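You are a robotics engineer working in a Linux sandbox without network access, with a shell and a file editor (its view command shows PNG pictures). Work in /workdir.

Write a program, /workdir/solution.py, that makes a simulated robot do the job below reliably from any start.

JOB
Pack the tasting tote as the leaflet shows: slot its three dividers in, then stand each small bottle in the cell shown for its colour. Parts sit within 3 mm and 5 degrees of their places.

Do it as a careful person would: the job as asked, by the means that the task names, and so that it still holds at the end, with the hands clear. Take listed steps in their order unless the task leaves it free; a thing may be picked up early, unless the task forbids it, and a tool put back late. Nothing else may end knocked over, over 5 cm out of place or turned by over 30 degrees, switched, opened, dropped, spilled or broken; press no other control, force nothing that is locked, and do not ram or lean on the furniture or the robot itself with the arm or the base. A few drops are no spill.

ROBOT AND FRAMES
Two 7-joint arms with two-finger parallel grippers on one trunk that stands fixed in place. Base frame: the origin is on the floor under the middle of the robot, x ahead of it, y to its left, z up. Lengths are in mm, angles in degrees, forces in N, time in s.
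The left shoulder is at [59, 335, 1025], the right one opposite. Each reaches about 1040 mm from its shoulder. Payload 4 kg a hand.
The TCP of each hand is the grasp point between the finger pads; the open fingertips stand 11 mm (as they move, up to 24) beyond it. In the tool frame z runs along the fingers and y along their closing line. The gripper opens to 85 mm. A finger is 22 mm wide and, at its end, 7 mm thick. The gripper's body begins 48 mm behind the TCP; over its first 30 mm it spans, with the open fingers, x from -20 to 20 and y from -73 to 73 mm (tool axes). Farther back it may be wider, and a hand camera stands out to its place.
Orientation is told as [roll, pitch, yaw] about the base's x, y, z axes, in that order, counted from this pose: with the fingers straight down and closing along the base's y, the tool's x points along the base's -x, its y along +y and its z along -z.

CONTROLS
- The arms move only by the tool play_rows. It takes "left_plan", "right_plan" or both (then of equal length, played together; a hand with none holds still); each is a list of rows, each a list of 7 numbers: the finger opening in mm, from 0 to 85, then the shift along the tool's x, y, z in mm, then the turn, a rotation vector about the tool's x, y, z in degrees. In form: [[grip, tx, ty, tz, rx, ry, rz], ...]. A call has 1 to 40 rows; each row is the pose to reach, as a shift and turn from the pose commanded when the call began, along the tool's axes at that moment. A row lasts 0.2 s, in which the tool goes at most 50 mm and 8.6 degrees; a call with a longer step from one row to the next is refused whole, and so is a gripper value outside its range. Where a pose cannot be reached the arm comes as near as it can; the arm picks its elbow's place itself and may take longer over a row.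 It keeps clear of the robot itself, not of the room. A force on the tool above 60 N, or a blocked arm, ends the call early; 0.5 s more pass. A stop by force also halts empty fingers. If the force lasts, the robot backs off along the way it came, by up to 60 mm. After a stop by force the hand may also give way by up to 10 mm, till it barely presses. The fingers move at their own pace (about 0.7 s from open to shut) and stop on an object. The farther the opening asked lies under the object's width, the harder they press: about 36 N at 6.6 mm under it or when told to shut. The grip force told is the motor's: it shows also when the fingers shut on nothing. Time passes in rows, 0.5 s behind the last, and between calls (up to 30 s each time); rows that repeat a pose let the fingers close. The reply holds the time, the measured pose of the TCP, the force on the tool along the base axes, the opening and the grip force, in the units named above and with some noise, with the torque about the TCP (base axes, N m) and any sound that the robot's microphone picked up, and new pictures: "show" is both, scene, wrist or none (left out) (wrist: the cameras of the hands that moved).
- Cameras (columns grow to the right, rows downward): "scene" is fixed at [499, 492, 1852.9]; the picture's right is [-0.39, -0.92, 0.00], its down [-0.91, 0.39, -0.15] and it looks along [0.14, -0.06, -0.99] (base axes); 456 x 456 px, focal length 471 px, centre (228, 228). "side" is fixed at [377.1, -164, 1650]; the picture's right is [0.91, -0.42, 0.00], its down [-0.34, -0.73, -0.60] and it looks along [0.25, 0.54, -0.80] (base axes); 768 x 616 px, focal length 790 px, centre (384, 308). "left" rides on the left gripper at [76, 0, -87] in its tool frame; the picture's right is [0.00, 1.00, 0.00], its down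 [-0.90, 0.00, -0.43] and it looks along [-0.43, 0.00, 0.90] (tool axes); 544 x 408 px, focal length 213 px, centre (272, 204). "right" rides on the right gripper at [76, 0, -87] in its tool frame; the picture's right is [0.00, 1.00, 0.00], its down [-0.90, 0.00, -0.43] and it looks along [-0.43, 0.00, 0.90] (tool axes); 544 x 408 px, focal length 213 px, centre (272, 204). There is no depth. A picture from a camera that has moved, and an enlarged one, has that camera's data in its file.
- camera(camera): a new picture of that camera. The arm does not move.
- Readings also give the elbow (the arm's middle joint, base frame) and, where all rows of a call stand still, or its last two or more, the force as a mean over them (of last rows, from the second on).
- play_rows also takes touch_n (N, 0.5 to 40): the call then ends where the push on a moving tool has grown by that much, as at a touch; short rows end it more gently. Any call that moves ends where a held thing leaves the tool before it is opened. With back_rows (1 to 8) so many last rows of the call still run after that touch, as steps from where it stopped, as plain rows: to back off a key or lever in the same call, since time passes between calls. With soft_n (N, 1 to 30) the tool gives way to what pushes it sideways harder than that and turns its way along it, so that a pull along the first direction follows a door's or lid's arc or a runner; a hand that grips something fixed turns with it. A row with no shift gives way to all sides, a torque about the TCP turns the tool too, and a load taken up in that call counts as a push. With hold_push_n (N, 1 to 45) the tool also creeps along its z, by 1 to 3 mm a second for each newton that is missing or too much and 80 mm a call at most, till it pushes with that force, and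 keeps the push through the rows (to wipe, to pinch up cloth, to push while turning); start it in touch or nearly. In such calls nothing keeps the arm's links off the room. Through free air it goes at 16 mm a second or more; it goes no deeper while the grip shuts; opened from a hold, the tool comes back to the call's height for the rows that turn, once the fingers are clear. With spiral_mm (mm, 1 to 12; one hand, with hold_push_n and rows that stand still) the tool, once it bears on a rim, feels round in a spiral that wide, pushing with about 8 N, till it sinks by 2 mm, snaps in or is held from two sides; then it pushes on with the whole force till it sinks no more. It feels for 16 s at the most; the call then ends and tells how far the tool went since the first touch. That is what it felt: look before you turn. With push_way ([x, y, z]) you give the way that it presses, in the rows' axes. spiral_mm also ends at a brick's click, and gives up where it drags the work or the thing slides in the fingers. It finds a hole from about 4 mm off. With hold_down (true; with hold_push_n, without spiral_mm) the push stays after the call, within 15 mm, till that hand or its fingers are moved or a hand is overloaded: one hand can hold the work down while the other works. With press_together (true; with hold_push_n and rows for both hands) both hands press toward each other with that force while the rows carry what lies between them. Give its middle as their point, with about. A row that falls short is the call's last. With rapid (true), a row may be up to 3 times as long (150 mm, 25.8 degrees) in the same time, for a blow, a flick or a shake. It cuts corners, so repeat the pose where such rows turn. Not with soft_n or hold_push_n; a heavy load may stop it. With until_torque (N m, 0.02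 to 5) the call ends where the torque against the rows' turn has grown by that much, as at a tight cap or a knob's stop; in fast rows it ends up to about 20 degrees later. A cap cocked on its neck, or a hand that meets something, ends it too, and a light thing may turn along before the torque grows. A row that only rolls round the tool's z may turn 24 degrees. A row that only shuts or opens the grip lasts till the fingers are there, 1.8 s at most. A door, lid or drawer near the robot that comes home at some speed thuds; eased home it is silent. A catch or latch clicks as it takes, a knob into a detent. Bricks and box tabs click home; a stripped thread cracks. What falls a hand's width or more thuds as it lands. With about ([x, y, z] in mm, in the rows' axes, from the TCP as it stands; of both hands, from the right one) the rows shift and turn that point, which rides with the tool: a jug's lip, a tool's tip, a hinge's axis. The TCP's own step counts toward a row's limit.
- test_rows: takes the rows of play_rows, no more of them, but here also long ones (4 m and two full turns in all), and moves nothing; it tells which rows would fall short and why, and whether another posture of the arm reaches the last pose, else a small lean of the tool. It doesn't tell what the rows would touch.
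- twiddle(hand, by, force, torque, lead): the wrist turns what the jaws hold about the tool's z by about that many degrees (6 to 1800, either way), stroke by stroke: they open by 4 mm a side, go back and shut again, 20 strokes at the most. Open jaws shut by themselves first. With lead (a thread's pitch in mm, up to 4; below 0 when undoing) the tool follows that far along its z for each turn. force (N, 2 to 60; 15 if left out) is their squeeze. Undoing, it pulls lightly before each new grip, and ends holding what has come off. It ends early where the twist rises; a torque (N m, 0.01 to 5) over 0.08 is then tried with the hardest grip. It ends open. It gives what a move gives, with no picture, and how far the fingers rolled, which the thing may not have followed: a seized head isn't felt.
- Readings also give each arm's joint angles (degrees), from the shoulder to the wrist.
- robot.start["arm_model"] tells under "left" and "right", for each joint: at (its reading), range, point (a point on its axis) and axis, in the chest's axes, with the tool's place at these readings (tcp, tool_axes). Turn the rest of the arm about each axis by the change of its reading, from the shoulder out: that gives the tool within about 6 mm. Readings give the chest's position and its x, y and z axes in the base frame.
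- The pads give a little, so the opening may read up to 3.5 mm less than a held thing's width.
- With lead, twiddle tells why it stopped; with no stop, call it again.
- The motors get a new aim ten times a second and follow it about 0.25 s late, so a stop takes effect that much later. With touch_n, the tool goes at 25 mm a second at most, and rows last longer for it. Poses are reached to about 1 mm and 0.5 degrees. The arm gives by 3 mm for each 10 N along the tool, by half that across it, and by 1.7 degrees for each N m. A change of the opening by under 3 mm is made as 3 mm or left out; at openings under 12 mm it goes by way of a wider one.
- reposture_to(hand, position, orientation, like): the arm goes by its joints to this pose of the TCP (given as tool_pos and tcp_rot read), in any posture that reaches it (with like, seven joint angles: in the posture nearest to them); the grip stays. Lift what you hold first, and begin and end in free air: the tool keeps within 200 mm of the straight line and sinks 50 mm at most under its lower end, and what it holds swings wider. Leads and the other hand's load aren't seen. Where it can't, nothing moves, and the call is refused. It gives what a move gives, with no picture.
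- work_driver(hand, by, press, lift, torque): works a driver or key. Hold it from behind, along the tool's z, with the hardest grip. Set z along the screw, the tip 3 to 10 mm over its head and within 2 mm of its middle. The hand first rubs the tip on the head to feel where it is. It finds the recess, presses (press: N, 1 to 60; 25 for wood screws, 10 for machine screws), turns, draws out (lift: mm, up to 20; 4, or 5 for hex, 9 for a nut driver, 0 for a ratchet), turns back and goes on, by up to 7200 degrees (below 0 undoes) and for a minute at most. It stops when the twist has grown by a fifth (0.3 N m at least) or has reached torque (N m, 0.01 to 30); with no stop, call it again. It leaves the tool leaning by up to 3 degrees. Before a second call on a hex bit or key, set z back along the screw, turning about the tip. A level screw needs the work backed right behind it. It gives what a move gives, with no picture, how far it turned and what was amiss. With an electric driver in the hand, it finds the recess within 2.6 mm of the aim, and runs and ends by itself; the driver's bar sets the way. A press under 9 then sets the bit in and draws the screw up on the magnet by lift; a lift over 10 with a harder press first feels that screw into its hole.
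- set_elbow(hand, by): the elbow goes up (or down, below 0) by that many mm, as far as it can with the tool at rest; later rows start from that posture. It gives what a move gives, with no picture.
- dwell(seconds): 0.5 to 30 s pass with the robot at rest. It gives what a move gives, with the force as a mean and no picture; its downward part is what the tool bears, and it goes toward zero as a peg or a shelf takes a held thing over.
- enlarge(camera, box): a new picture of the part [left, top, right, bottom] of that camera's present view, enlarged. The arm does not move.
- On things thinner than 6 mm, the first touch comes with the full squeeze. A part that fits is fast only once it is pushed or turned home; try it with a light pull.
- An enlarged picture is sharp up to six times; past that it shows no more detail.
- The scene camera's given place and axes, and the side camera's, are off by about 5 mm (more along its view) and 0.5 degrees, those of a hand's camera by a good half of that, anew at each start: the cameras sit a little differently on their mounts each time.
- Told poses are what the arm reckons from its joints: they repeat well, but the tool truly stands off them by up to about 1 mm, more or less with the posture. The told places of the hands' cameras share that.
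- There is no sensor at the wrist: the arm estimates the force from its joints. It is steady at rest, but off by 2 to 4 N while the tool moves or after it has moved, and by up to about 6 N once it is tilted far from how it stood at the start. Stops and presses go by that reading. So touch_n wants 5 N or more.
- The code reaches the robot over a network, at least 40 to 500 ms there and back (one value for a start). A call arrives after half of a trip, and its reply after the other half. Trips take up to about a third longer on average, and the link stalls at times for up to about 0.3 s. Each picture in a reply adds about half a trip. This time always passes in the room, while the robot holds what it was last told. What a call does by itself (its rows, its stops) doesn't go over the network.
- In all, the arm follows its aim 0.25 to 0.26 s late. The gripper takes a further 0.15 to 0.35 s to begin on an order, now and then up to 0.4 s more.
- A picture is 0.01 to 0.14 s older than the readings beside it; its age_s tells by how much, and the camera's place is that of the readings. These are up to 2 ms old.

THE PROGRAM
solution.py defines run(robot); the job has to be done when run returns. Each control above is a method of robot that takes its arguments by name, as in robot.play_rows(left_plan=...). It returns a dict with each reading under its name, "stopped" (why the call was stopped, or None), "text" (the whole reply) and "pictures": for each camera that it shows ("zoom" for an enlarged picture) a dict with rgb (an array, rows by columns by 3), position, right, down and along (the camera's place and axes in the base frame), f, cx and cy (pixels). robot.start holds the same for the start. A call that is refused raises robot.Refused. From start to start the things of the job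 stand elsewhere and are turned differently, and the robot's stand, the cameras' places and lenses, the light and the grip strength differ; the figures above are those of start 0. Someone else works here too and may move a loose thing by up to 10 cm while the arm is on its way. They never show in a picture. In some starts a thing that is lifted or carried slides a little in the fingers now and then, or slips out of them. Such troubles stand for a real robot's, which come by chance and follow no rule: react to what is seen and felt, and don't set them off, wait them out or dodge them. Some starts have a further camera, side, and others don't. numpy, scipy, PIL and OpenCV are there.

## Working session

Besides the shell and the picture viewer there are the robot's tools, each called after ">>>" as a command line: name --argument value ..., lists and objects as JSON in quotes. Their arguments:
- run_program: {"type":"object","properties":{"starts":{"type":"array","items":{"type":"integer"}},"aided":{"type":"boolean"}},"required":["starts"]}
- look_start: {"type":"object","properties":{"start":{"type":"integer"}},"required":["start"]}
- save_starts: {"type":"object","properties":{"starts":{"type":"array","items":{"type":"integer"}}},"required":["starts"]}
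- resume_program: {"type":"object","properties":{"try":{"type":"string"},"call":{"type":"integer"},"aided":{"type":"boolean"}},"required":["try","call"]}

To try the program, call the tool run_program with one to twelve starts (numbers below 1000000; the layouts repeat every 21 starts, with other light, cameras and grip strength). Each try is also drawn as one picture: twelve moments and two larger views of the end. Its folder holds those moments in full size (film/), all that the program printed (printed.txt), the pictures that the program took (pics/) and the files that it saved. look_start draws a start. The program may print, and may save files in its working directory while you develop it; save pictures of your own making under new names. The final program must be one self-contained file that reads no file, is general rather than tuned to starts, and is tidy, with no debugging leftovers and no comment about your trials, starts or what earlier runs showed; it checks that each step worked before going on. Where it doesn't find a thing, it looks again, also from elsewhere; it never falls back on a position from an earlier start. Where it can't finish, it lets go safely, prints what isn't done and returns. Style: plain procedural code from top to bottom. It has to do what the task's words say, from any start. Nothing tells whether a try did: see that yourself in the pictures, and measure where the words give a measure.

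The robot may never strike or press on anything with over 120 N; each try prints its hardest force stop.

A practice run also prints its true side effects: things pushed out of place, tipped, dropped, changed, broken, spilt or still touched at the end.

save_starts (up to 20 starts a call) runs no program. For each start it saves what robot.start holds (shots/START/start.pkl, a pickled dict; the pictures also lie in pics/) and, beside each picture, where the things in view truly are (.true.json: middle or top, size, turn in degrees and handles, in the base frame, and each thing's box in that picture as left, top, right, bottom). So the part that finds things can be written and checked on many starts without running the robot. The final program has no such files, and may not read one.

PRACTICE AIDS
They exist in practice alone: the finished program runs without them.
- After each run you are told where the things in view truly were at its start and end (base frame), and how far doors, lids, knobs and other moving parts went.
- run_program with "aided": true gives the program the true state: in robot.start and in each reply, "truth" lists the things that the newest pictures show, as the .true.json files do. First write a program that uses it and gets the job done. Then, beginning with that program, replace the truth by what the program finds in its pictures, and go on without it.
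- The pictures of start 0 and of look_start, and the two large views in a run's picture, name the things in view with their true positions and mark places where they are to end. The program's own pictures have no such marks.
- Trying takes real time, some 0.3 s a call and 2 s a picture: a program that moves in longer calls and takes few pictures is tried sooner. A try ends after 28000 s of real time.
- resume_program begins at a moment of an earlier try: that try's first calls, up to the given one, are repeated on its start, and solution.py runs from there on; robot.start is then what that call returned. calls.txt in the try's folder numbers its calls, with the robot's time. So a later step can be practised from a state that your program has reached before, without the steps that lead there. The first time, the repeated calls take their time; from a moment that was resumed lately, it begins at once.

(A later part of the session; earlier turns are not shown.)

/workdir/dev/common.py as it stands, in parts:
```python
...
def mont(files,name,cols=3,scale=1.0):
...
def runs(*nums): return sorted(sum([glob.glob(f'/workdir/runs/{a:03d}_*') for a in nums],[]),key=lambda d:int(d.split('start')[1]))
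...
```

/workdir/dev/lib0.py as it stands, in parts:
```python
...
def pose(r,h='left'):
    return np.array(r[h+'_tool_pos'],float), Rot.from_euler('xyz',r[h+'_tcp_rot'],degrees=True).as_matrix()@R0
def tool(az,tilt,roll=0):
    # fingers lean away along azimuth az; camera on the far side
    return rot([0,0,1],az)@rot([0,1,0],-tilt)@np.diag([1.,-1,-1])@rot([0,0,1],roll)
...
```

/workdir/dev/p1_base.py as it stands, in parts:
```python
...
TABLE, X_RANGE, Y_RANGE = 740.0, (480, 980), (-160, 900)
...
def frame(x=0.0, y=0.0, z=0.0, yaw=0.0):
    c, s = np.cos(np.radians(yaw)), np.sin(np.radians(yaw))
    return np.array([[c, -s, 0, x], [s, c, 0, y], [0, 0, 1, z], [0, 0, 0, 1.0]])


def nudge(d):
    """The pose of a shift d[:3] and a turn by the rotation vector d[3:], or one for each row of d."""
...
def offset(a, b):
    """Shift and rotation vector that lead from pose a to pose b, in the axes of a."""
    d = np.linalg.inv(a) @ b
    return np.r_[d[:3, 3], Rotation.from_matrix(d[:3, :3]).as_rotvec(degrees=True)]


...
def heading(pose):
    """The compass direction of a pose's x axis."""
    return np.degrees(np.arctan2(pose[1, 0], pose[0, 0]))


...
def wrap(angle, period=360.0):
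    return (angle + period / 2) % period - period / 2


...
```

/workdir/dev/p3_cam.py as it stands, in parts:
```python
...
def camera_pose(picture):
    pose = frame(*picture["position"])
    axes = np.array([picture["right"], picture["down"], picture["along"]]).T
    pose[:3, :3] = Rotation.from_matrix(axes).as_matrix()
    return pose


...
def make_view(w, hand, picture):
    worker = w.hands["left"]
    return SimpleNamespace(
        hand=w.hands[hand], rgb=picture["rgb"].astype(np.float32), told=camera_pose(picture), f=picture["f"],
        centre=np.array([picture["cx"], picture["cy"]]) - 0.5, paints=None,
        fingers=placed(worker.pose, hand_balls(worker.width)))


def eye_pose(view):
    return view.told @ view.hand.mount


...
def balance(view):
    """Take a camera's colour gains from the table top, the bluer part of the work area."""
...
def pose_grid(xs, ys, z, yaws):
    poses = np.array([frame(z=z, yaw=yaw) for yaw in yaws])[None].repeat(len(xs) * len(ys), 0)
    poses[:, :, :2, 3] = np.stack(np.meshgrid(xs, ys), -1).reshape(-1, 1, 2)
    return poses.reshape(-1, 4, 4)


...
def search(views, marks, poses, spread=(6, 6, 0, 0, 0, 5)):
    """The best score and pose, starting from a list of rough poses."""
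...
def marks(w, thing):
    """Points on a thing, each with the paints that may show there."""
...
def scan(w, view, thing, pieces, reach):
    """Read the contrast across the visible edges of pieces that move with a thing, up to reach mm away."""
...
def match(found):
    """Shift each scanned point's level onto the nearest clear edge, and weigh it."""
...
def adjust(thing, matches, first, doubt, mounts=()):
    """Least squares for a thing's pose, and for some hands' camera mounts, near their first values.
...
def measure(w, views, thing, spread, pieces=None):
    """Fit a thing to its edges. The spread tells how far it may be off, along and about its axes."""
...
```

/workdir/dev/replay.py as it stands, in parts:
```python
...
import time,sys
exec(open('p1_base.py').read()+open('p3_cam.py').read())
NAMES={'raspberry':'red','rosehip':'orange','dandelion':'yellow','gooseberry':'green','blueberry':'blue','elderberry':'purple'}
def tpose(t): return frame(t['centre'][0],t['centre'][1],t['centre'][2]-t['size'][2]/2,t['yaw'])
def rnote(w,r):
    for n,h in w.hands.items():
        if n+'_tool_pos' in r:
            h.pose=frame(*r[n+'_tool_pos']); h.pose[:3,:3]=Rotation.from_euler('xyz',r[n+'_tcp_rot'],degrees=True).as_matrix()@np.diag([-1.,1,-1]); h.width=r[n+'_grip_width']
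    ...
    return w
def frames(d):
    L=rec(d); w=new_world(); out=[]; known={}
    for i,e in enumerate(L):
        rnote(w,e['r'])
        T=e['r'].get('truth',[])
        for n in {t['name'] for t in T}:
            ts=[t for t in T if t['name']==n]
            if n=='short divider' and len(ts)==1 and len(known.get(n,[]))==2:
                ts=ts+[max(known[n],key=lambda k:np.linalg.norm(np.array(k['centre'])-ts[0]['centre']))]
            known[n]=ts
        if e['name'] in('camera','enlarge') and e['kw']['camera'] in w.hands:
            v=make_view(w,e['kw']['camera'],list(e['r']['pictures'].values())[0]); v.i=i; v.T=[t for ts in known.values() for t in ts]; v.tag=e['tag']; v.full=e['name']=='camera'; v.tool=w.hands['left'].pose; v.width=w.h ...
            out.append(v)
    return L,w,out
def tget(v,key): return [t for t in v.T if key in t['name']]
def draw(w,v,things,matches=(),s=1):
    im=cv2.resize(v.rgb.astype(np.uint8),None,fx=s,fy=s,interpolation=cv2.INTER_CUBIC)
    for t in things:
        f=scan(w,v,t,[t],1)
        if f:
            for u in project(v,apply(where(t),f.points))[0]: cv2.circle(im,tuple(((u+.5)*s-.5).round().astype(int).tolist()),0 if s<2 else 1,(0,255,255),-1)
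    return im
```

View /workdir/dev/m.png

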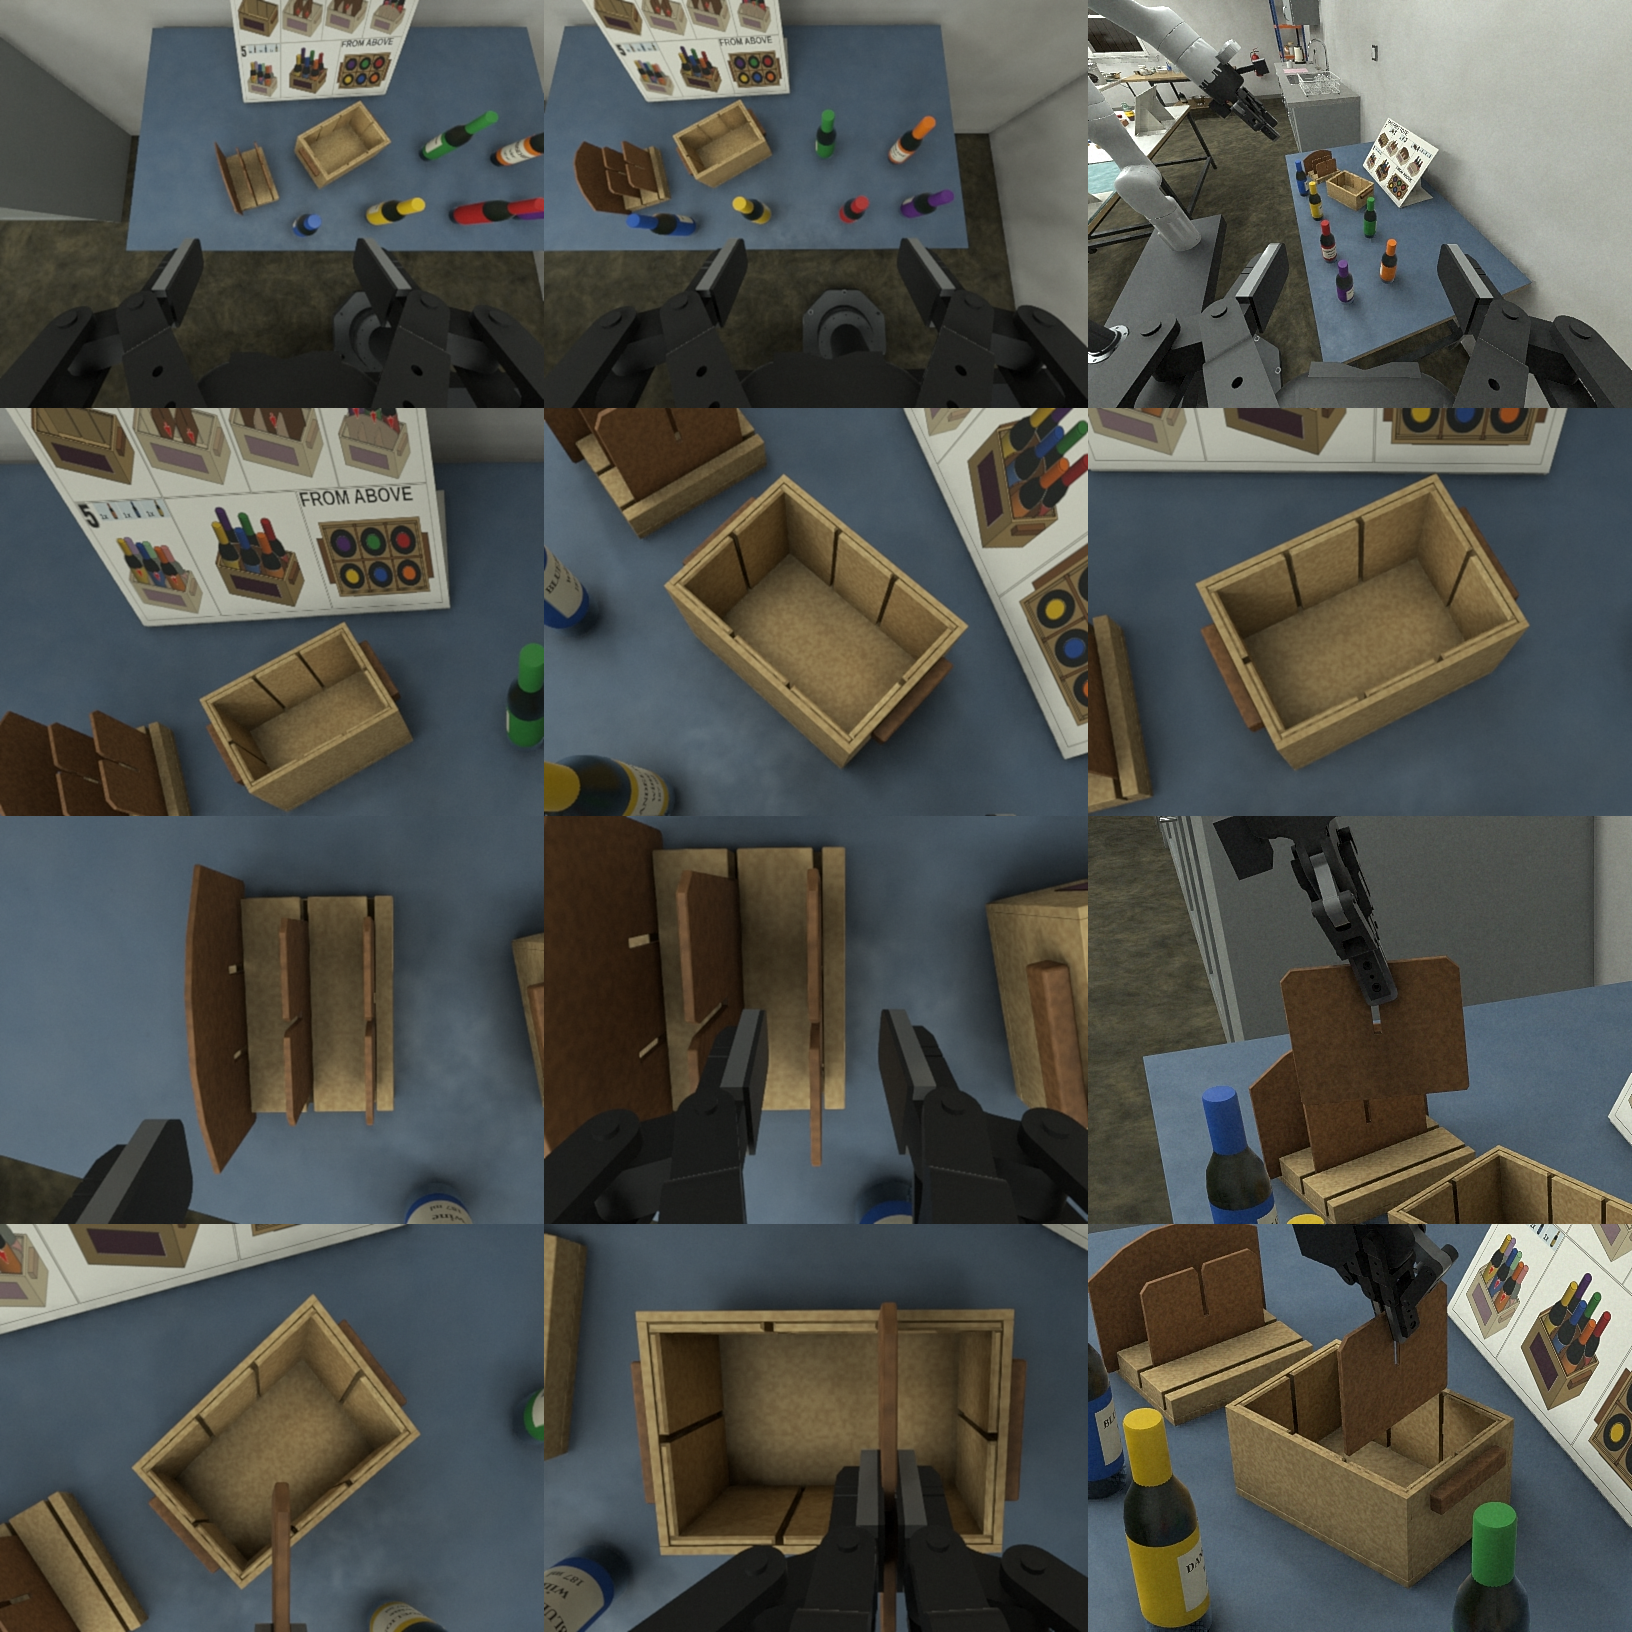

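```bash
cd /workdir/dev; cat > t_edge.py <<'E'
from replay import *
ims=[]
def calibrate(w,views,thing,hands,spread):
    for v in views:
        keep=thing.pose
        r=measure(w,[v],thing,spread)
        v.matches=r.matches; v.share=r.share
        thing.pose=keep
    share,doubt=adjust(thing,sum([v.matches for v in views],[]),thing.pose,(8,8,1.0,0.05,0.05,4),hands)
    for _ in range(2):
        ms=[match(f) for f in (scan(w,v,thing,[thing],2) for v in views) if f]
        share,doubt=adjust(thing,ms,frame(*thing.pose[:2,3],TABLE,heading(thing.pose)),(8,8,1.0,0.05,0.05,4),hands)
    return share,doubt
def survey(d):
    L,w,V=frames(d)
    vs=V[:2]; balance(vs[1]); balance(V[2])
    xs,ys=np.arange(*X_RANGE,12),np.arange(*Y_RANGE,12)
    s,P=search(vs,marks(w,w.tote),pose_grid(xs,ys,TABLE,range(0,180,12))); w.tote.pose=P
    for k,y in (('short',-45),('short',0),('long',45)): w.parts.append(SimpleNamespace(kind=k,on=w.stand,pose=frame(0,y,8)@nudge([0,0,0,-2,0,0])))
    s,P=search(vs,marks(w,w.stand),pose_grid(xs,ys,TABLE,range(0,360,15))); w.stand.pose=P
    for n,c in NAMES.items():
        b=SimpleNamespace(kind='bottle',colour=c,on=None,pose=None,name=n); w.parts.append(b)
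        s,P=search(vs,marks(w,b),pose_grid(np.arange(*X_RANGE,7),np.arange(*Y_RANGE,7),TABLE,[0]),(4,4,0,0,0,0)); b.pose=P
    return L,w,V
if __name__=='__main__':
  for d in runs(8,9,10):
    L,w,V=survey(d); t0=time.time()
    share,doubt=calibrate(w,V[4:7],w.tote,[w.hands['left']],(12,12,0,0,0,3))
    e=offset(tpose(tget(V[6],'tote')[0]),w.tote.pose)
    print(d.split('start')[1], [round(v.share,2) for v in V[4:7]], round(share,2), e[:3].round(1), wrap(e[5],180).round(1), doubt[[0,1,2,5]].round(2), offset(np.eye(4),w.hands['left'].mount).round(2), round(time.time()-t0,1))
    if len(ims)<9: ims+= [draw(w,v,[w.tote]) for v in V[4:7]]
  mont(ims,'m.png')
E
python t_edge.py
```

```text
1 [np.float64(0.98), np.float64(0.87), np.float64(0.93)] 0.93 [ 0.7  1.4 -0.2] -0.0 [0.12 0.11 0.96 0.3 ] [-2.24 -0.87 -1.99 -0.3  -0.28 -0.04] 0.2
2 [np.float64(1.0), np.float64(0.99), np.float64(0.93)] 0.97 [-1.7 -0.3 -0.1] -0.4 [0.12 0.12 0.96 0.3 ] [ 2.01 -3.54  0.09  0.08 -0.06  0.09] 0.2
3 [np.float64(0.92), np.float64(0.99), np.float64(0.99)] 0.96 [-1.6  1.7  0. ] 0.5 [0.12 0.11 0.96 0.3 ] [-2.35 -0.27  0.67  0.16 -0.08 -0.08] 0.2
4 [np.float64(0.57), np.float64(0.63), np.float64(0.62)] 0.96 [ 1.2 -0.9 -0.5] -0.2 [0.12 0.11 0.96 0.3 ] [-1.33 -0.19 -6.53 -0.07  0.07 -0.06] 0.2
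5 [np.float64(0.86), np.float64(0.99), np.float64(0.99)] 0.94 [-1.2  1.  -0. ] 0.0 [0.12 0.11 0.96 0.3 ] [ 0.33 -2.65  0.48  0.   -0.04  0.03] 0.2
6 [np.float64(0.88), np.float64(0.99), np.float64(0.82)] 0.9 [ 0.2  0.5 -0.2] -0.2 [0.13 0.12 0.96 0.3 ] [-0.57 -2.24 -1.4  -0.24  0.01 -0.02] 0.2
7 [np.float64(0.69), np.float64(0.62), np.float64(0.64)] 0.92 [ 1.2  1.5 -0.4] -0.0 [0.11 0.11 0.96 0.3 ] [ 0.03  0.17 -4.79  0.3  -0.32  0.06] 0.2
8 [np.float64(0.59), np.float64(0.48), np.float64(0.64)] 1.0 [-1.  -1.4 -0.6] 0.1 [0.11 0.11 0.96 0.3 ] [ 1.3  -2.15 -6.21 -0.08  0.08  0.03] 0.2
9 [np.float64(0.95), np.float64(0.88), np.float64(0.96)] 0.99 [-0.3  2.5 -0.1] -0.4 [0.12 0.11 0.96 0.3 ] [-1.82 -0.3  -1.02  0.17 -0.09 -0.05] 0.2
10 [np.float64(0.99), np.float64(0.96), np.float64(0.87)] 0.93 [-0.2 -0.6 -0. ] -0.2 [0.11 0.11 0.96 0.3 ] [-1.09 -1.34  0.23 -0.1   0.15 -0.07] 0.2
11 [np.float64(0.68), np.float64(0.61), np.float64(0.75)] 0.79 [ 0.9 -0.2 -0.3] -0.1 [0.15 0.15 0.96 0.31] [ 1.6  -0.24 -3.06  0.16  0.09  0.06] 0.2
12 [np.float64(0.59), np.float64(0.63), np.float64(0.59)] 0.95 [ 0.3  1.2 -0.4] 0.2 [0.13 0.12 0.96 0.3 ] [ 0.32 -4.34 -3.35 -0.04 -0.05  0.03] 0.2
14 [np.float64(0.6), np.float64(0.69), np.float64(0.6)] 0.66 [-1.3 -0.6 -0.1] 0.4 [0.13 0.12 0.96 0.31] [-0.81  0.52 -1.65  0.28 -0.02 -0.03] 0.2
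15 [np.float64(0.86), np.float64(0.87), np.float64(1.0)] 0.91 [-0.8 -0.3  0. ] 0.4 [0.12 0.11 0.96 0.3 ] [-1.4  -0.17 -0.03 -0.14 -0.15 -0.03] 0.2
16 [np.float64(0.55), np.float64(0.83), np.float64(0.67)] 0.99 [-0.2  2.5 -0.2] 0.1 [0.12 0.11 0.96 0.3 ] [-0.2  -3.06 -2.39 -0.18  0.08 -0.02] 0.2
17 [np.float64(0.88), np.float64(1.0), np.float64(0.9)] 0.93 [ 1.2 -0.2 -0.1] -0.2 [0.12 0.11 0.96 0.3 ] [ 0.67 -0.15 -0.97 -0.26 -0.06  0.04] 0.2
18 [np.float64(0.78), np.float64(0.92), np.float64(0.63)] 0.91 [-0.9  1.   0.1] -0.7 [0.12 0.12 0.96 0.3 ] [-1.68 -1.22  2.12 -0.02 -0.1  -0.06] 0.2
19 [np.float64(0.74), np.float64(0.61), np.float64(0.76)] 0.96 [-1.6 -0.8 -0.3] -0.1 [0.13 0.12 0.96 0.3 ] [-0.79 -1.97 -3.39  0.01  0.07 -0.04] 0.2
20 [np.float64(0.65), np.float64(0.58), np.float64(0.91)] 0.9 [ 0.2 -0.9 -0. ] 0.3 [0.12 0.11 0.96 0.3 ] [ 0.22 -2.81  0.96 -0.47  0.41 -0.07] 0.2
21 [np.float64(0.53), np.float64(0.63), np.float64(0.58)] 0.96 [ 1.  -0.  -0.4] 0.6 [0.13 0.12 0.96 0.3 ] [ 1.75 -0.98 -5.17 -0.05  0.26  0.05] 0.2
22 [np.float64(0.99), np.float64(0.96), np.float64(0.97)] 0.96 [-1.7  1.  -0. ] -0.1 [0.11 0.11 0.96 0.3 ] [-1.38  1.48 -1.02 -0.22 -0.06 -0.05] 0.2
```

View /workdir/dev/m.png

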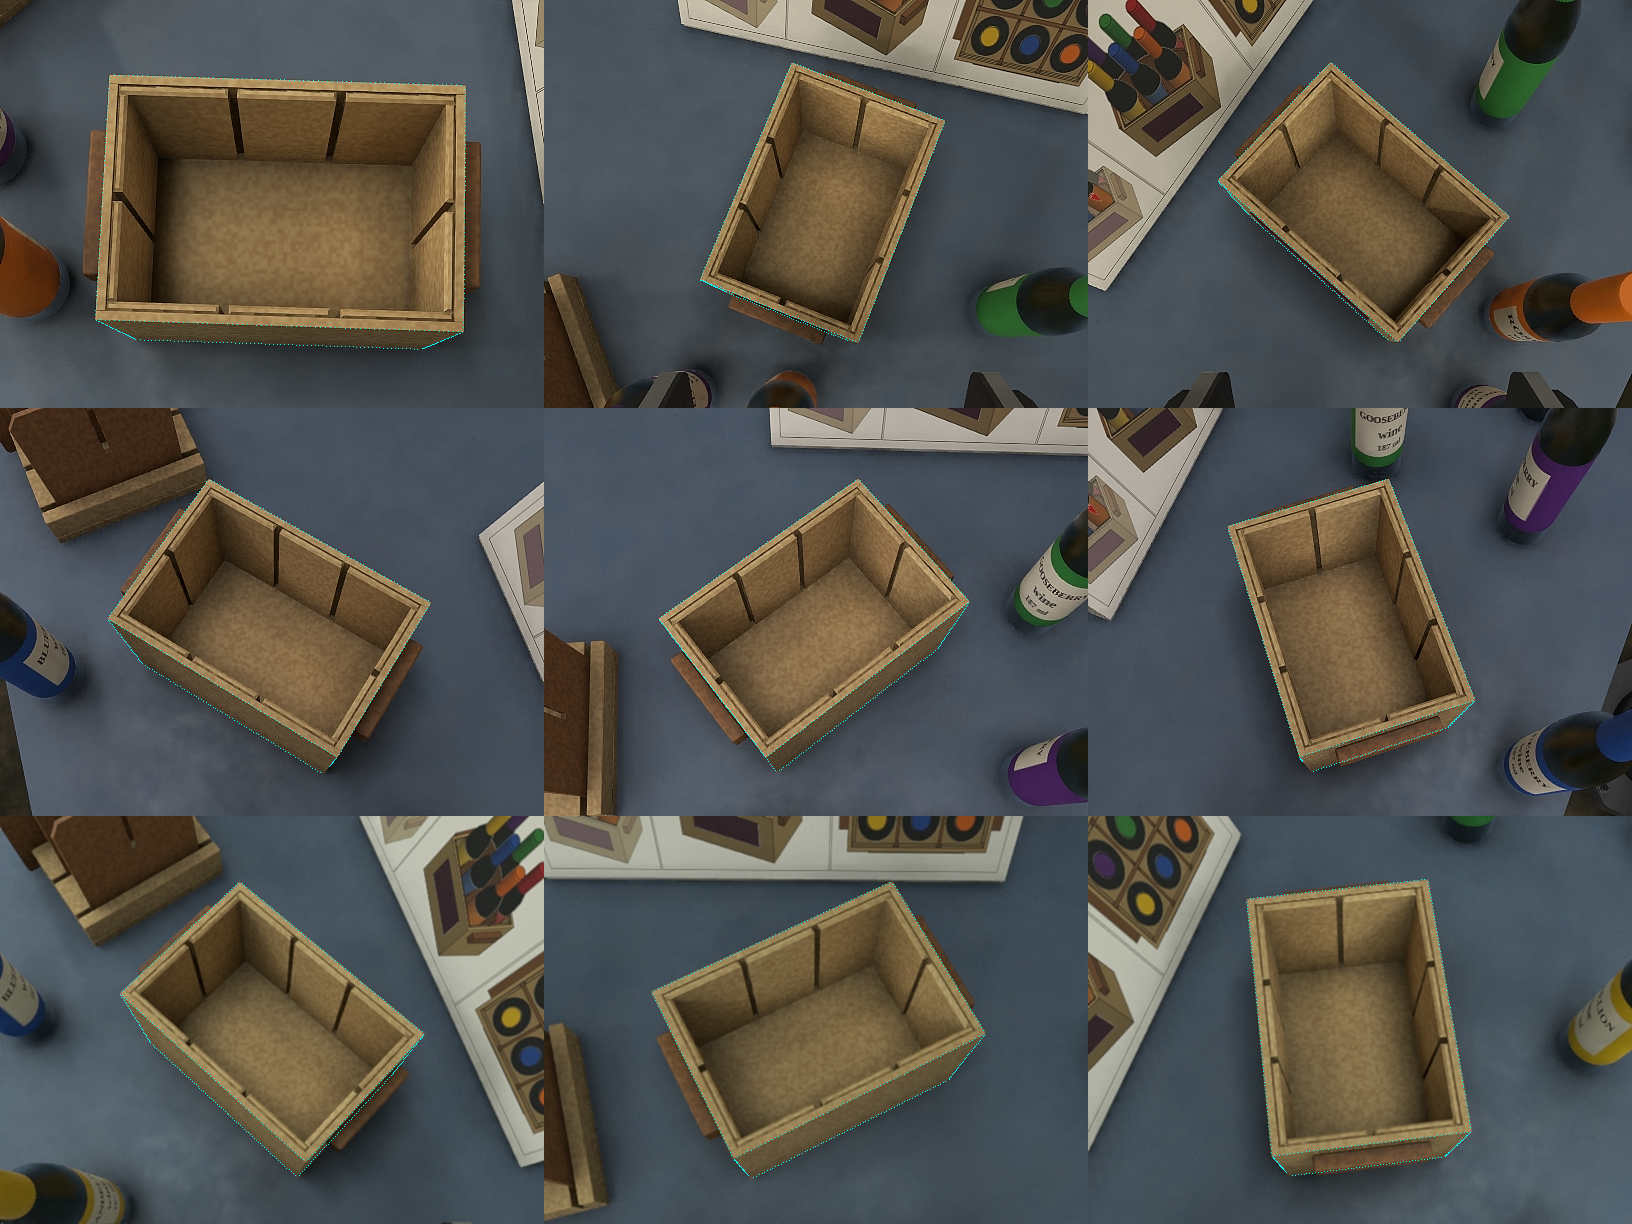

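```bash
cd /workdir/dev; cat > t_edge2.py <<'E'
from t_edge import *
import pickle
S=[]
for d in runs(8,9,10):
    L,w,V=survey(d); t0=time.time()
    share,doubt=calibrate(w,V[4:7],w.tote,[w.hands['left']],(12,12,7,0,0,3))
    T=tpose(tget(V[6],'tote')[0])@frame(y=.5)
    e=w.tote.pose[:3,3]-T[:3,3]
    print(d.split('start')[1], np.array([v.share for v in V[4:7]]).round(2), round(share,2), e.round(1), offset(np.eye(4),w.hands['left'].mount).round(2), round(time.time()-t0,1), L[0]['r']['chest position'] if 'chest position' in L[0]['r'] else '', np.round(L[0]['r']['chest axes'][0],4))
E
python t_edge2.py
```

```text
1 [0.99 0.82 0.94] 0.93 [-0.9 -0.7 -0.2] [-2.24 -0.87 -1.99 -0.3  -0.28 -0.04] 1.8 [-0.0, -0.0, 1024.6] [1. 0. 0.]
2 [1.   0.99 0.9 ] 0.97 [ 1.7 -0.7 -0.1] [ 2.01 -3.54  0.09  0.08 -0.06  0.09] 1.6 [0.1, 0.0, 1024.6] [1. 0. 0.]
3 [0.92 0.99 0.99] 0.96 [-0.2 -2.   0. ] [-2.35 -0.27  0.67  0.16 -0.08 -0.08] 1.5 [-0.0, -0.1, 1024.8] [1.e+00 4.e-04 0.e+00]
4 [0.99 1.   0.9 ] 0.96 [-1.5 -1.1 -0.5] [-1.33 -0.19 -6.53 -0.07  0.07 -0.06] 1.4 [0.1, -0.3, 1024.7] [1.e+00 4.e-04 0.e+00]
5 [0.87 0.99 0.99] 0.94 [ 0.  -1.4 -0. ] [ 0.33 -2.65  0.48  0.   -0.04  0.03] 1.4 [0.0, -0.1, 1024.6] [1.e+00 4.e-04 0.e+00]
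6 [0.88 1.   0.82] 0.9 [-0.1 -0.2 -0.2] [-0.57 -2.24 -1.4  -0.24  0.01 -0.02] 1.5 [0.2, 0.0, 1024.8] [1.e+00 4.e-04 0.e+00]
7 [0.91 0.82 0.99] 0.92 [-0.2 -1.5 -0.4] [ 0.03  0.18 -4.79  0.3  -0.32  0.06] 1.5 [0.1, 0.1, 1024.8] [1.e+00 4.e-04 0.e+00]
8 [0.99 0.98 1.  ] 0.99 [ 0.9  2.  -0.6] [ 1.3  -2.15 -6.21 -0.08  0.08  0.03] 1.2 [0.1, 0.1, 1024.8] [1. 0. 0.]
9 [0.99 0.99 0.99] 0.99 [-1.9  0.5 -0.1] [-1.82 -0.3  -1.02  0.17 -0.09 -0.05] 1.3 [0.1, -0.1, 1024.8] [1. 0. 0.]
10 [0.99 0.95 0.87] 0.93 [ 0.5  1.1 -0. ] [-1.09 -1.34  0.23 -0.1   0.15 -0.07] 1.5 [-0.1, -0.1, 1024.8] [1.e+00 4.e-04 0.e+00]
11 [0.87 1.   1.  ] 0.96 [-1.8 -0.3  0.4] [-0.75 -1.53  5.72 -0.07  0.1  -0.03] 1.3 [0.1, -0.1, 1024.8] [1.e+00 4.e-04 0.e+00]
12 [0.96 1.   0.89] 0.95 [-0.7  0.3 -0.4] [ 0.32 -4.35 -3.35 -0.04 -0.05  0.03] 1.4 [-0.0, 0.0, 1024.9] [1.e+00 4.e-04 0.e+00]
14 [0.99 1.   1.  ] 1.0 [ 0.2 -1.1  0.4] [-0.05 -2.18  5.6  -0.04 -0.2   0.03] 1.2 [-0.0, 0.1, 1024.8] [1. 0. 0.]
15 [0.93 0.87 1.  ] 0.93 [0.4 1.  0.1] [-1.73  0.05  0.12 -0.1  -0.08 -0.06] 1.5 [0.2, -0.1, 1024.7] [1.e+00 4.e-04 0.e+00]
16 [0.99 1.   0.99] 0.99 [ 0.1  2.  -0.2] [-0.2  -3.06 -2.39 -0.18  0.08 -0.02] 1.4 [-0.1, -0.1, 1024.9] [1.e+00 4.e-04 0.e+00]
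17 [0.88 0.99 0.91] 0.93 [ 1.   1.  -0.1] [ 0.67 -0.15 -0.97 -0.26 -0.06  0.04] 1.6 [0.2, 0.2, 1025.0] [1. 0. 0.]
18 [0.88 1.   0.87] 0.91 [0.7 0.7 0.1] [-1.68 -1.22  2.12 -0.02 -0.1  -0.06] 1.7 [-0.2, 0.1, 1024.9] [1.e+00 4.e-04 0.e+00]
19 [0.99 1.   0.88] 0.96 [ 1.3 -1.5 -0.3] [-0.79 -1.97 -3.39  0.01  0.07 -0.04] 1.3 [0.1, 0.1, 1024.7] [1. 0. 0.]
20 [0.74 0.77 0.95] 0.9 [-1.2  0.8 -0. ] [ 0.22 -2.81  0.96 -0.47  0.41 -0.07] 1.7 [0.0, -0.2, 1024.8] [1. 0. 0.]
21 [0.99 1.   0.88] 0.96 [-0.5 -1.  -0.4] [ 1.75 -0.98 -5.17 -0.05  0.26  0.05] 1.3 [-0.0, 0.1, 1025.0] [1.e+00 4.e-04 0.e+00]
22 [0.99 0.96 0.97] 0.96 [ 1.6 -0.9 -0. ] [-1.38  1.47 -1.02 -0.22 -0.06 -0.05] 1.5 [-0.1, 0.1, 1024.7] [1. 0. 0.]
```

```bash
cd /workdir/dev; cat > t_edge3.py <<'E'
from t_edge import *
E=[];K=[]
for d in runs(8,9,10):
    L,w,V=survey(d); t0=time.time()
    share,doubt=calibrate(w,V[4:7],w.tote,[w.hands['left']],(12,12,7,0,0,3))
    w.stand.pose=None; w.parts=[]
    out=[];kin=[]
    for k,v in enumerate(V[11:],11):
        if v.hand.name=='left' and 2<v.width<8 and V[k+1].hand.name=='right' and V[k+1].i==v.i+1:
            ts=[t for t in tget(v,'divider')]; t=min(ts,key=lambda t:np.linalg.norm(np.array(t['centre'])-v.tool[:3,3]))
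            T=tpose(tget(v,'tote')[0])@frame(y=.5)
            w.tote.pose=T
            r=measure(w,[v],w.tote,(4,4,0,0,0,2))
            n=v.tool[:3,1]
            ek=(np.array(t['centre'])-v.tool[:3,3])@n      # true tool minus told
            et=(w.tote.pose[:3,3]-T[:3,3])@n               # est tote minus true
            out.append(et+ek); kin.append(ek); E.append(et+ek); K.append(ek)
    print(d.split('start')[1], np.round(out,1), np.round(kin,1))
print(np.mean(E),np.std(E),np.mean(K),np.std(K))
E
python t_edge3.py
```

```text
1 [-0.9 -1.   1.2] [-0.1 -0.3  0.2]
2 [ 0.2 -1.5] [-0.9  0.2]
3 [1.9 2.1 1. ] [-0.3 -0.3 -0.5]
4 [ 1.1  1.1 -0.9] [-0.3 -0.2  0.1]
5 [1.7 0.9 1.1] [ 0.  -0.8  0.6]
6 [ 0.9  0.5 -0.3] [0.4 0.3 0.1]
7 [0.9 0.6 1.1] [ 0.1 -0.2  0.3]
8 [-1.1 -0.7 -1.3] [-0.4  0.4  0.6]
9 [ 0.5 -0.2 -1.8] [-0.  -0.4  0.1]
10 [-0.4 -1.4] [ 0.1 -0.4]
11 [-0.4 -0.5  1. ] [-0.1 -0.3 -0. ]
12 [-0.7 -0.6 -0.7] [0.1 0.3 0.3]
14 [-0.8  0.   1.7] [-0.5 -0.4 -0.4]
15 [-1.2 -1.6 -0.5] [-0.5 -0.2  0.2]
16 [-0.5 -0.3 -1.5] [-0.6 -0.2 -0.2]
17 [-1.9 -2.  -0.5] [-0.4 -0.6 -0.1]
18 [-1.4 -1.9  1.1] [ 0.1 -0.2  0.4]
19 [0.9 1.9 0.5] [-0.6  0.  -0.6]
20 [-0.2 -0.9 -1.9] [-0.  -0.3 -0.2]
21 [ 1.2  1.1 -0. ] [-0.6 -0.6  0.2]
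22 [1.5 0.6 0.6] [-0.3 -0.4  0.1]
-0.03932631492133264 1.1319893843391595 -0.13521002328264717 0.3442735200236412
```

```bash
cd /workdir/dev; cat > t_c.py <<'E'
from replay import *
np.set_printoptions(suppress=True,linewidth=150)
L,w,V=frames(runs(9)[1])
p=list(L[V[4].i]['r']['pictures'].values())[0]; print({k:v for k,v in p.items() if k!='rgb'}); print(L[V[4].i]['kw']); print(L[V[4].i-1]['r']['left_tcp_rot'], L[V[4].i-1]['r']['left_tool_pos'])
N=None
for v in V[:30]:
    if v.hand.name=='left':
        M=np.linalg.inv(v.tool)@v.told
        if N is None: N=M; print(M)
        print(v.i,offset(N,M).round(2),v.f,v.centre)
E
python t_c.py
```

```text
{'position': array([ 707.3,  234.8, 1125.2]), 'right': array([ 0.9633, -0.2685,  0.    ]), 'down': array([-0.2645, -0.9494, -0.1694]), 'along': array([ 0.0455,  0.1631, -0.9856]), 'f': 431.5, 'cx': 267.2, 'cy': 338.1, 'age_s': 0.048}
{'camera': 'left', 'box': [140.0200520568269, 37.02190071519367, 408.72064132883395, 238.54734266919894]}
[-0.1, 35.2, -105.6] [703.9, 224.6, 1010.5]
[[  0.00039905  -0.90346741  -0.42865661  76.12031587]
 [  0.99999986   0.00021122   0.00048574   1.21960571]
 [ -0.00034831  -0.42865674   0.90346736 -86.57869296]
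 [  0.           0.           0.           1.        ]]
5 [ 0. -0.  0. -0.  0.  0.] 213.1 [271.5 203.5]
7 [-0.29 -0.23 -0.13 -0.03 -0.1  -0.01] 213.1 [271.5 203.5]
9 [-0.39 -0.05 -0.26 -0.01 -0.09  0.  ] 457.2 [506.2 437.1]
11 [-0.84  1.52 -0.34 -0.07  0.06  0.03] 431.5 [266.7 337.6]
13 [ 0.05 -0.34  0.06 -0.13 -0.02 -0.01] 470.4 [267.6 351.8]
15 [-0.57 -1.05  0.11 -0.2  -0.14 -0.04] 468.3 [261.3 348.4]
16 [-0.53 -1.18 -0.07 -0.21 -0.16 -0.05] 213.1 [271.5 203.5]
20 [-0.25 -0.7   0.3  -0.07 -0.05  0.1 ] 213.1 [271.5 203.5]
22 [ 0.25  0.05  0.45 -0.01 -0.04  0.09] 546.9 [367.3 214.3]
24 [ 0.48  0.08  0.25  0.01 -0.08  0.01] 403.4 [268.1 151. ]
32 [-0.65 -0.7  -0.   -0.02 -0.14 -0.14] 386.7 [269.  360.3]
35 [-0.15  0.65  0.11 -0.07 -0.05  0.01] 402.6 [331.6 185. ]
43 [-0.04 -0.21  0.56 -0.1  -0.03 -0.05] 553.5 [269.  250.4]
45 [-0.78  0.31  0.16  0.01 -0.05 -0.09] 427.1 [267.5 169.6]
53 [-0.48 -0.68 -0.62 -0.07 -0.03 -0.08] 375.8 [266.8 359.2]
56 [-0.08  0.42  0.41  0.02 -0.05  0.03] 396.8 [206.9 210.5]
64 [ 0.95  0.22 -1.04  0.04 -0.11 -0.03] 590.4 [174.6 187.9]
66 [ 0.17  0.01 -0.06 -0.   -0.04 -0.01] 288.1 [268.1 159.7]
74 [-0.35 -0.42  0.08 -0.08 -0.12 -0.07] 438.9 [270.1 358.6]
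77 [-0.61 -1.6  -0.14 -0.14 -0.14 -0.05] 401.1 [268.7 183.9]
85 [-0.63 -0.85 -0.33 -0.1  -0.1   0.05] 477.7 [267.4 154.1]
```

```bash
cd /workdir/dev; cat > t_c.py <<'E'
from t_edge import *
np.set_printoptions(suppress=True,linewidth=150)
for d in runs(9,10)[:14]:
    L,w,V=frames(d)
    if d==runs(9)[0]: print(list(L[V[4].i]['r'].keys()), L[V[4].i]['r']['text'])
    T=tpose(tget(V[6],'tote')[0])@frame(y=.5); out=[]
    for v in (V[4],V[5],V[6],V[7]):
        w.tote.pose=T
        r=measure(w,[v],w.tote,(8,8,9,0,0,2))
        out.append(eye_pose(v)[:3,:3].T@(w.tote.pose[:3,3]-T[:3,3]))
    print(d.split('start')[1],*[o.round(1) for o in out])
E
python t_c.py
```

```text
['stopped', 'text', '2.12 times; it has an f, cx and cy of its own', 'truth', 'pictures'] 2.12 times; it has an f, cx and cy of its own
2 [0.2 4.2 0.5] [-1.1  2.5  0.2] [-3.1  2.7  0.3] [-3.   2.9 -0.2]
3 [ 3.3  3.2 -0.6] [ 5.   1.5 -0.5] [ 4.  -0.5  0.2] [ 4.  -0.1 -1.1]
4 [-0.2  1.3  6.8] [2.2 1.4 6.6] [ 2.8 -0.4  6.6] [ 2.8 -0.3  5.9]
5 [ 0.3  3.8 -0.2] [ 1.4  2.6 -0.6] [ 0.2  1.5 -0.4] [ 0.3  1.8 -1.4]
6 [0.5 0.9 1.1] [1.2 1.1 1.2] [0.4 1.  0.1] [ 0.3  0.8 -0.5]
7 [1.9 3.2 5.6] [3.4 2.  5.9] [2.7 0.5 6.2] [2.7 0.7 5.3]
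8 [-2.  -0.4  6.9] [-3.7  1.1  6.8] [-3.3  3.4  6.4] [-3.2  3.6  5.8]
9 [0.4 1.1 1.3] [1.6 2.9 1.5] [3.8 2.8 1.4] [3.7 2.2 1.1]
10 [ 0.6 -0.3 -0.1] [-0.5  0.1 -0.5] [-0.6  1.5 -0.8] [-0.8  1.8 -1.8]
11 [-1.1  1.7 -6.6] [ 0.3  3.1 -6.1] [ 2.   1.1 -6.6] [ 2.   1.4 -7.2]
12 [-0.7  4.1  3.4] [-0.6  5.   4.1] [0.5 4.5 3.3] [0.5 4.7 2.7]
14 [ 1.7  2.9 -6.1] [ 2.3  1.7 -6.3] [ 1.6  0.8 -5.9] [ 1.7  0.7 -6.6]
15 [ 2.3 -1.6 -1. ] [ 1.5 -0.9 -0.5] [ 1.5  0.  -0. ] [ 1.6  0.3 -1.4]
16 [-0.7  0.1  2.5] [-1.9  1.9  2.1] [-1.3  3.7  2. ] [-1.1  3.5  0.8]
```

```bash
cd /workdir/dev; cat > t_c.py <<'E'
from t_edge import *
np.set_printoptions(suppress=True,linewidth=150)
N=nudge([76,0,-87,0,0,0]); N[:3,:3]=Rotation.from_matrix(np.array([[0,1,0],[-.9035,0,-.4287],[-.4287,0,.9035]]).T).as_matrix()
for d in runs(9,10)[:14]:
    L,w,V=frames(d)
    rnote(w,L[0]['r'])
    M0=np.linalg.inv(w.hands['left'].pose)@camera_pose(L[0]['r']['pictures']['left'])
    Ms=np.array([offset(N,np.linalg.inv(v.tool)@v.told) for v in V if v.hand.name=='left'])
    print(d.split('start')[1],offset(N,M0).round(2),Ms.mean(0).round(2),Ms.std(0).round(2))
E
python t_c.py
```

```text
2 [-0.35  0.98  1.54 -0.1  -0.06 -0.01] [ 0.09 -1.94  0.32 -0.1   0.01 -0.03] [0.67 0.32 0.32 0.04 0.03 0.03]
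3 [-1.4  -0.35  0.28 -0.18  0.05  0.05] [ 1.08 -0.68  0.41 -0.05 -0.05 -0.02] [0.38 0.56 0.31 0.06 0.05 0.05]
4 [-0.2  -2.29 -0.31 -0.14 -0.   -0.07] [ 0.21  0.94  0.45 -0.09  0.04 -0.02] [0.66 0.4  0.26 0.03 0.04 0.04]
5 [-1.1  -0.02  0.4   0.    0.07 -0.08] [ 0.86 -0.89  0.43 -0.17  0.03 -0.05] [0.33 0.4  0.26 0.04 0.05 0.04]
6 [-1.13 -1.21 -0.02 -0.06  0.11 -0.05] [ 0.92 -0.05  0.36 -0.16 -0.03 -0.06] [0.34 0.39 0.2  0.05 0.04 0.04]
7 [-1.4  -0.39  0.59 -0.05 -0.01  0.05] [ 1.05 -0.88  0.36 -0.13  0.    0.04] [0.35 0.53 0.35 0.03 0.04 0.05]
8 [ 1.53 -0.29  0.5  -0.09  0.02 -0.02] [-1.28 -0.42  0.33 -0.12  0.01 -0.07] [0.33 0.49 0.25 0.04 0.04 0.04]
9 [ 0.5  -1.48 -0.37 -0.05 -0.   -0.01] [-0.63  0.72  0.44 -0.17  0.01 -0.01] [0.54 0.43 0.27 0.04 0.05 0.04]
10 [ 1.   -1.17 -0.11 -0.2  -0.    0.05] [-1.03 -0.02  0.36 -0.04 -0.02  0.  ] [0.34 0.53 0.24 0.04 0.05 0.03]
11 [-0.62 -1.57  0.03 -0.12  0.07  0.01] [ 0.73  0.22  0.31 -0.1  -0.05  0.  ] [0.37 0.4  0.24 0.04 0.03 0.04]
12 [ 0.93 -1.16 -0.11 -0.12 -0.09 -0.03] [-0.53  0.29  0.36 -0.1   0.05  0.01] [0.35 0.38 0.22 0.04 0.04 0.04]
14 [-1.1  -0.95 -0.09 -0.07 -0.02  0.08] [ 0.93 -0.33  0.28 -0.08  0.03  0.09] [0.38 0.46 0.17 0.04 0.04 0.04]
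15 [ 0.1   0.47  0.89 -0.06  0.07  0.1 ] [-0.48 -1.52  0.3  -0.16 -0.07  0.11] [0.48 0.29 0.26 0.05 0.04 0.04]
16 [ 1.2  -0.3   0.63 -0.1   0.03  0.01] [-1.45 -0.71  0.42 -0.15  0.05  0.06] [0.51 0.55 0.27 0.04 0.04 0.05]
```

```bash
cd /workdir/dev; cat > t_c.py <<'E'
from t_edge import *
np.set_printoptions(suppress=True,linewidth=150)
N=nudge([76,0,-87,0,0,0]); N[:3,:3]=Rotation.from_matrix(np.array([[0,1,0],[-.9035,0,-.4287],[-.4287,0,.9035]]).T).as_matrix()
for d in runs(9,10)[:10]:
    L,w,V=frames(d)
    rnote(w,L[0]['r'])
    D0=camera_pose(L[0]['r']['pictures']['left'])[:3,3]-(w.hands['left'].pose@N)[:3,3]
    D0r=camera_pose(L[0]['r']['pictures']['right'])[:3,3]-(w.hands['right'].pose@N)[:3,3]
    Vl=[v for v in V if v.hand.name=='left']
    D=np.array([v.told[:3,3]-(v.tool@N)[:3,3] for v in Vl])
    A=np.vstack([np.c_[np.eye(3),v.tool[:3,:3]] for v in Vl]); x=np.linalg.lstsq(A,D.ravel(),rcond=None)[0]
    print(d.split('start')[1],D0.round(2),D0r.round(2),D.mean(0).round(2),D.std(0).round(2),x.round(2),(A@x-D.ravel()).std().round(2))
print(np.c_[D,[v.tool[:3,3] for v in Vl],[heading(v.tool) for v in Vl]].round(1)[:24])
E
python t_c.py
```

```text
2 [ 1.55 -0.35 -0.97] [ 0.1 -0.1  0.8] [ 2.03 -0.36 -0.38] [0.17 0.27 0.18] [ 1.64 -0.31  0.03  0.23 -0.    0.56] 0.17
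3 [-0.2 -1.4 -0.4] [-0.3 -0.5  0.4] [ 0.53 -1.29 -0.4 ] [0.24 0.32 0.3 ] [ 0.21 -1.34 -0.65  0.42 -0.1  -0.08] 0.27
4 [-2.2 -0.2 -0.7] [-0.5  0.   0.4] [-1.2  -0.15 -0.39] [0.21 0.3  0.2 ] [-1.66 -0.11  0.26  0.21 -0.02  0.8 ] 0.19
5 [ 0.15 -1.1  -0.37] [-0.35  0.03  0.13] [ 0.65 -1.12 -0.43] [0.2  0.3  0.25] [ 0.29 -1.   -0.13  0.26  0.03  0.45] 0.23
6 [-1.1  -1.13 -0.5 ] [-0.3 -0.2  0. ] [-0.15 -0.99 -0.35] [0.22 0.26 0.2 ] [-0.38 -0.94 -0.06  0.12  0.02  0.37] 0.22
7 [-0.1 -1.4 -0.7] [-0.05 -0.21  0.13] [ 0.6  -1.31 -0.39] [0.27 0.33 0.34] [ 0.09 -1.33 -0.19  0.41 -0.13  0.41] 0.29
8 [-0.05  1.54 -0.57] [-0.2  0.6  0.3] [ 0.77  1.19 -0.32] [0.21 0.3  0.24] [ 0.29  1.24  0.25  0.26 -0.12  0.74] 0.21
9 [-1.5  0.5 -0.3] [-0.6  0.1  0.4] [-0.85  0.75 -0.41] [0.21 0.32 0.23] [-1.25  0.74 -0.2   0.32 -0.05  0.38] 0.23
10 [-1.1  1.  -0.4] [-0.65 -0.02 -0.03] [-0.02  1.15 -0.37] [0.19 0.3  0.22] [-0.39  1.14 -0.06  0.27 -0.05  0.45] 0.21
11 [-1.4  -0.62 -0.7 ] [-0.5   0.03  0.  ] [-0.52 -0.7  -0.3 ] [0.22 0.28 0.22] [-0.95 -0.66 -0.2   0.39 -0.07  0.28] 0.22
[[  -0.3   -0.8   -0.5  490.2  560.1 1199.6    0.1]
 [  -0.6   -0.5   -0.1  489.2  149.6 1200.8    0.1]
 [  -0.6   -0.1   -0.1  489.2  149.6 1200.8    0.1]
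 [  -0.8   -0.4    0.1  660.8  218.2 1010.4   73.8]
 [  -0.7   -0.9   -0.3  537.2  369.1 1010.2    4. ]
 [  -0.9   -1.2   -0.1  636.6  537.5 1009.7  -65.6]
 [  -0.8   -1.4   -0.1  636.6  537.5 1009.7  -65.6]
 [  -0.5   -0.2   -0.3  598.3  400.7 1008.2  -10. ]
 [  -0.3   -0.3   -0.3  645.1  575.2 1042.1  -26.8]
 [  -0.3   -0.7   -0.7  645.8  574.9  886.9  -26.9]
 [  -0.6   -0.2   -0.4  642.3  392.7 1041.6  -10. ]
 [  -0.5   -0.4   -0.4  709.6  354.   930.7    6.9]
 [  -0.8   -0.8   -0.4  662.9  614.4 1046.9  -26.8]
 [  -0.5   -0.9   -0.6  665.   616.   892.8  -26.8]
 [  -0.4   -0.3   -0.5  644.6  392.9 1049.    -9.9]
 [  -0.4   -0.1   -0.8  703.4  410.7  936.1    6.9]
 [  -0.8   -0.4    0.1  686.3  656.9 1062.7  -26.9]
 [  -0.4   -0.7   -0.   685.7  657.1  907.7  -26.9]
 [  -0.3   -0.5   -0.5  588.1  408.9 1064.   -10.3]
 [  -0.8   -1.    -0.4  707.   388.1  972.2  -84.2]
 [  -0.4   -0.7   -0.2  634.3   45.3 1123.1  -26.4]
 [  -0.6   -0.8   -0.3  634.9   46.1  959.3  -26.4]
 [  -0.4   -0.9   -0.1  569.3  413.1 1121.9   -9.9]
 [  -0.4   -0.6   -0.3  739.8  334.1 1053.1   -0.1]]
```

```bash
cd /workdir/dev; python - <<'E'
s=open('p3_cam.py').read()
s=s.replace("told=camera_pose(picture), f=picture[\"f\"],","told=w.hands[hand].pose @ w.hands[hand].camera, f=picture[\"f\"],")
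open('p3_cam.py','w').write(s)
s=open('replay.py').read()
s=s.replace("    for i,e in enumerate(L):\n        rnote(w,e['r'])\n","""    for i,e in enumerate(L):
        rnote(w,e['r'])
        if i==0:
            for n,h in w.hands.items(): h.camera=NOM if os.environ.get('NOM') else np.linalg.inv(h.pose)@camera_pose(e['r']['pictures'][n])
""")
s=s.replace("def frames(d):","NOM=nudge([76,0,-87,0,0,0]); NOM[:3,:3]=Rotation.from_matrix(np.array([[0,1,0],[-.9035,0,-.4287],[-.4287,0,.9035]]).T).as_matrix()\nnp.set_printoptions(suppress=True,linewidth=170)\ndef frames(d):")
open('replay.py','w').write(s)
E
nproc; (python t_edge3.py | tail -22 > o1) & (NOM=1 python t_edge3.py | tail -22 >o2) & (NOM=1 python t_edge2.py | cut -c1-100 >o3) ; wait; paste o1 o2; cat o3
```

```text
2
1 [ 0.4 -0.1  0.3] [-0.1 -0.3  0.2]	1 [ 0.5 -0.   0.3] [-0.1 -0.3  0.2]
2 [-0.8 -0.3] [-0.9  0.2]	2 [-0.8 -0.3] [-0.9  0.2]
3 [0.8 1.1 0.8] [-0.3 -0.3 -0.5]	3 [1.  1.3 1. ] [-0.3 -0.3 -0.5]
4 [0.6 0.4 0.7] [-0.3 -0.2  0.1]	4 [0.5 0.3 0.6] [-0.3 -0.2  0.1]
5 [ 0.8 -0.   0.6] [ 0.  -0.8  0.6]	5 [ 0.8 -0.   0.5] [ 0.  -0.8  0.6]
6 [-0.3 -0.5 -0. ] [0.4 0.3 0.1]	6 [-0.3 -0.4  0. ] [0.4 0.3 0.1]
7 [-0.1 -0.3  0.1] [ 0.1 -0.2  0.3]	7 [ 0.1 -0.1  0.3] [ 0.1 -0.2  0.3]
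8 [-0.6  0.2  0.2] [-0.4  0.4  0.6]	8 [-0.8  0.   0.1] [-0.4  0.4  0.6]
9 [ 0.5  0.4 -0.1] [-0.  -0.4  0.1]	9 [ 0.5  0.3 -0.2] [-0.  -0.4  0.1]
10 [-0.2 -0. ] [ 0.1 -0.4]	10 [-0.2 -0. ] [ 0.1 -0.4]
11 [-0.7 -0.6 -0.1] [-0.1 -0.3 -0. ]	11 [-0.6 -0.5  0. ] [-0.1 -0.3 -0. ]
12 [ 0.3 -0.1  0. ] [0.1 0.3 0.3]	12 [ 0.1 -0.3 -0.2] [0.1 0.3 0.3]
14 [-0.5  0.1  0.3] [-0.5 -0.4 -0.4]	14 [-0.3  0.3  0.4] [-0.5 -0.4 -0.4]
15 [0.3 0.2 0.2] [-0.5 -0.2  0.2]	15 [0.5 0.4 0.4] [-0.5 -0.2  0.2]
16 [0.2 0.1 0.1] [-0.6 -0.2 -0.2]	16 [0.1 0.1 0.1] [-0.6 -0.2 -0.2]
17 [-1.1 -0.9 -0.8] [-0.4 -0.6 -0.1]	17 [-1.1 -0.9 -0.8] [-0.4 -0.6 -0.1]
18 [-0.3 -1.1  0.3] [ 0.1 -0.2  0.4]	18 [-0.  -0.9  0.5] [ 0.1 -0.2  0.4]
19 [0.2 0.5 0.2] [-0.6  0.  -0.6]	19 [0.2 0.6 0.2] [-0.6  0.  -0.6]
20 [ 0.3 -0.5 -0.9] [-0.  -0.3 -0.2]	20 [ 0.4 -0.3 -0.7] [-0.  -0.3 -0.2]
21 [0.6 0.5 1. ] [-0.6 -0.6  0.2]	21 [0.5 0.4 0.9] [-0.6 -0.6  0.2]
22 [ 0.1 -1.   0.4] [-0.3 -0.4  0.1]	22 [ 0.1 -1.   0.4] [-0.3 -0.4  0.1]
0.027552390383863697 0.5112418694945197 -0.13521002328264717 0.3442735200236412	0.07108842351098087 0.5151784908850042 -0.13521002328264717 0.3442735200236412
```

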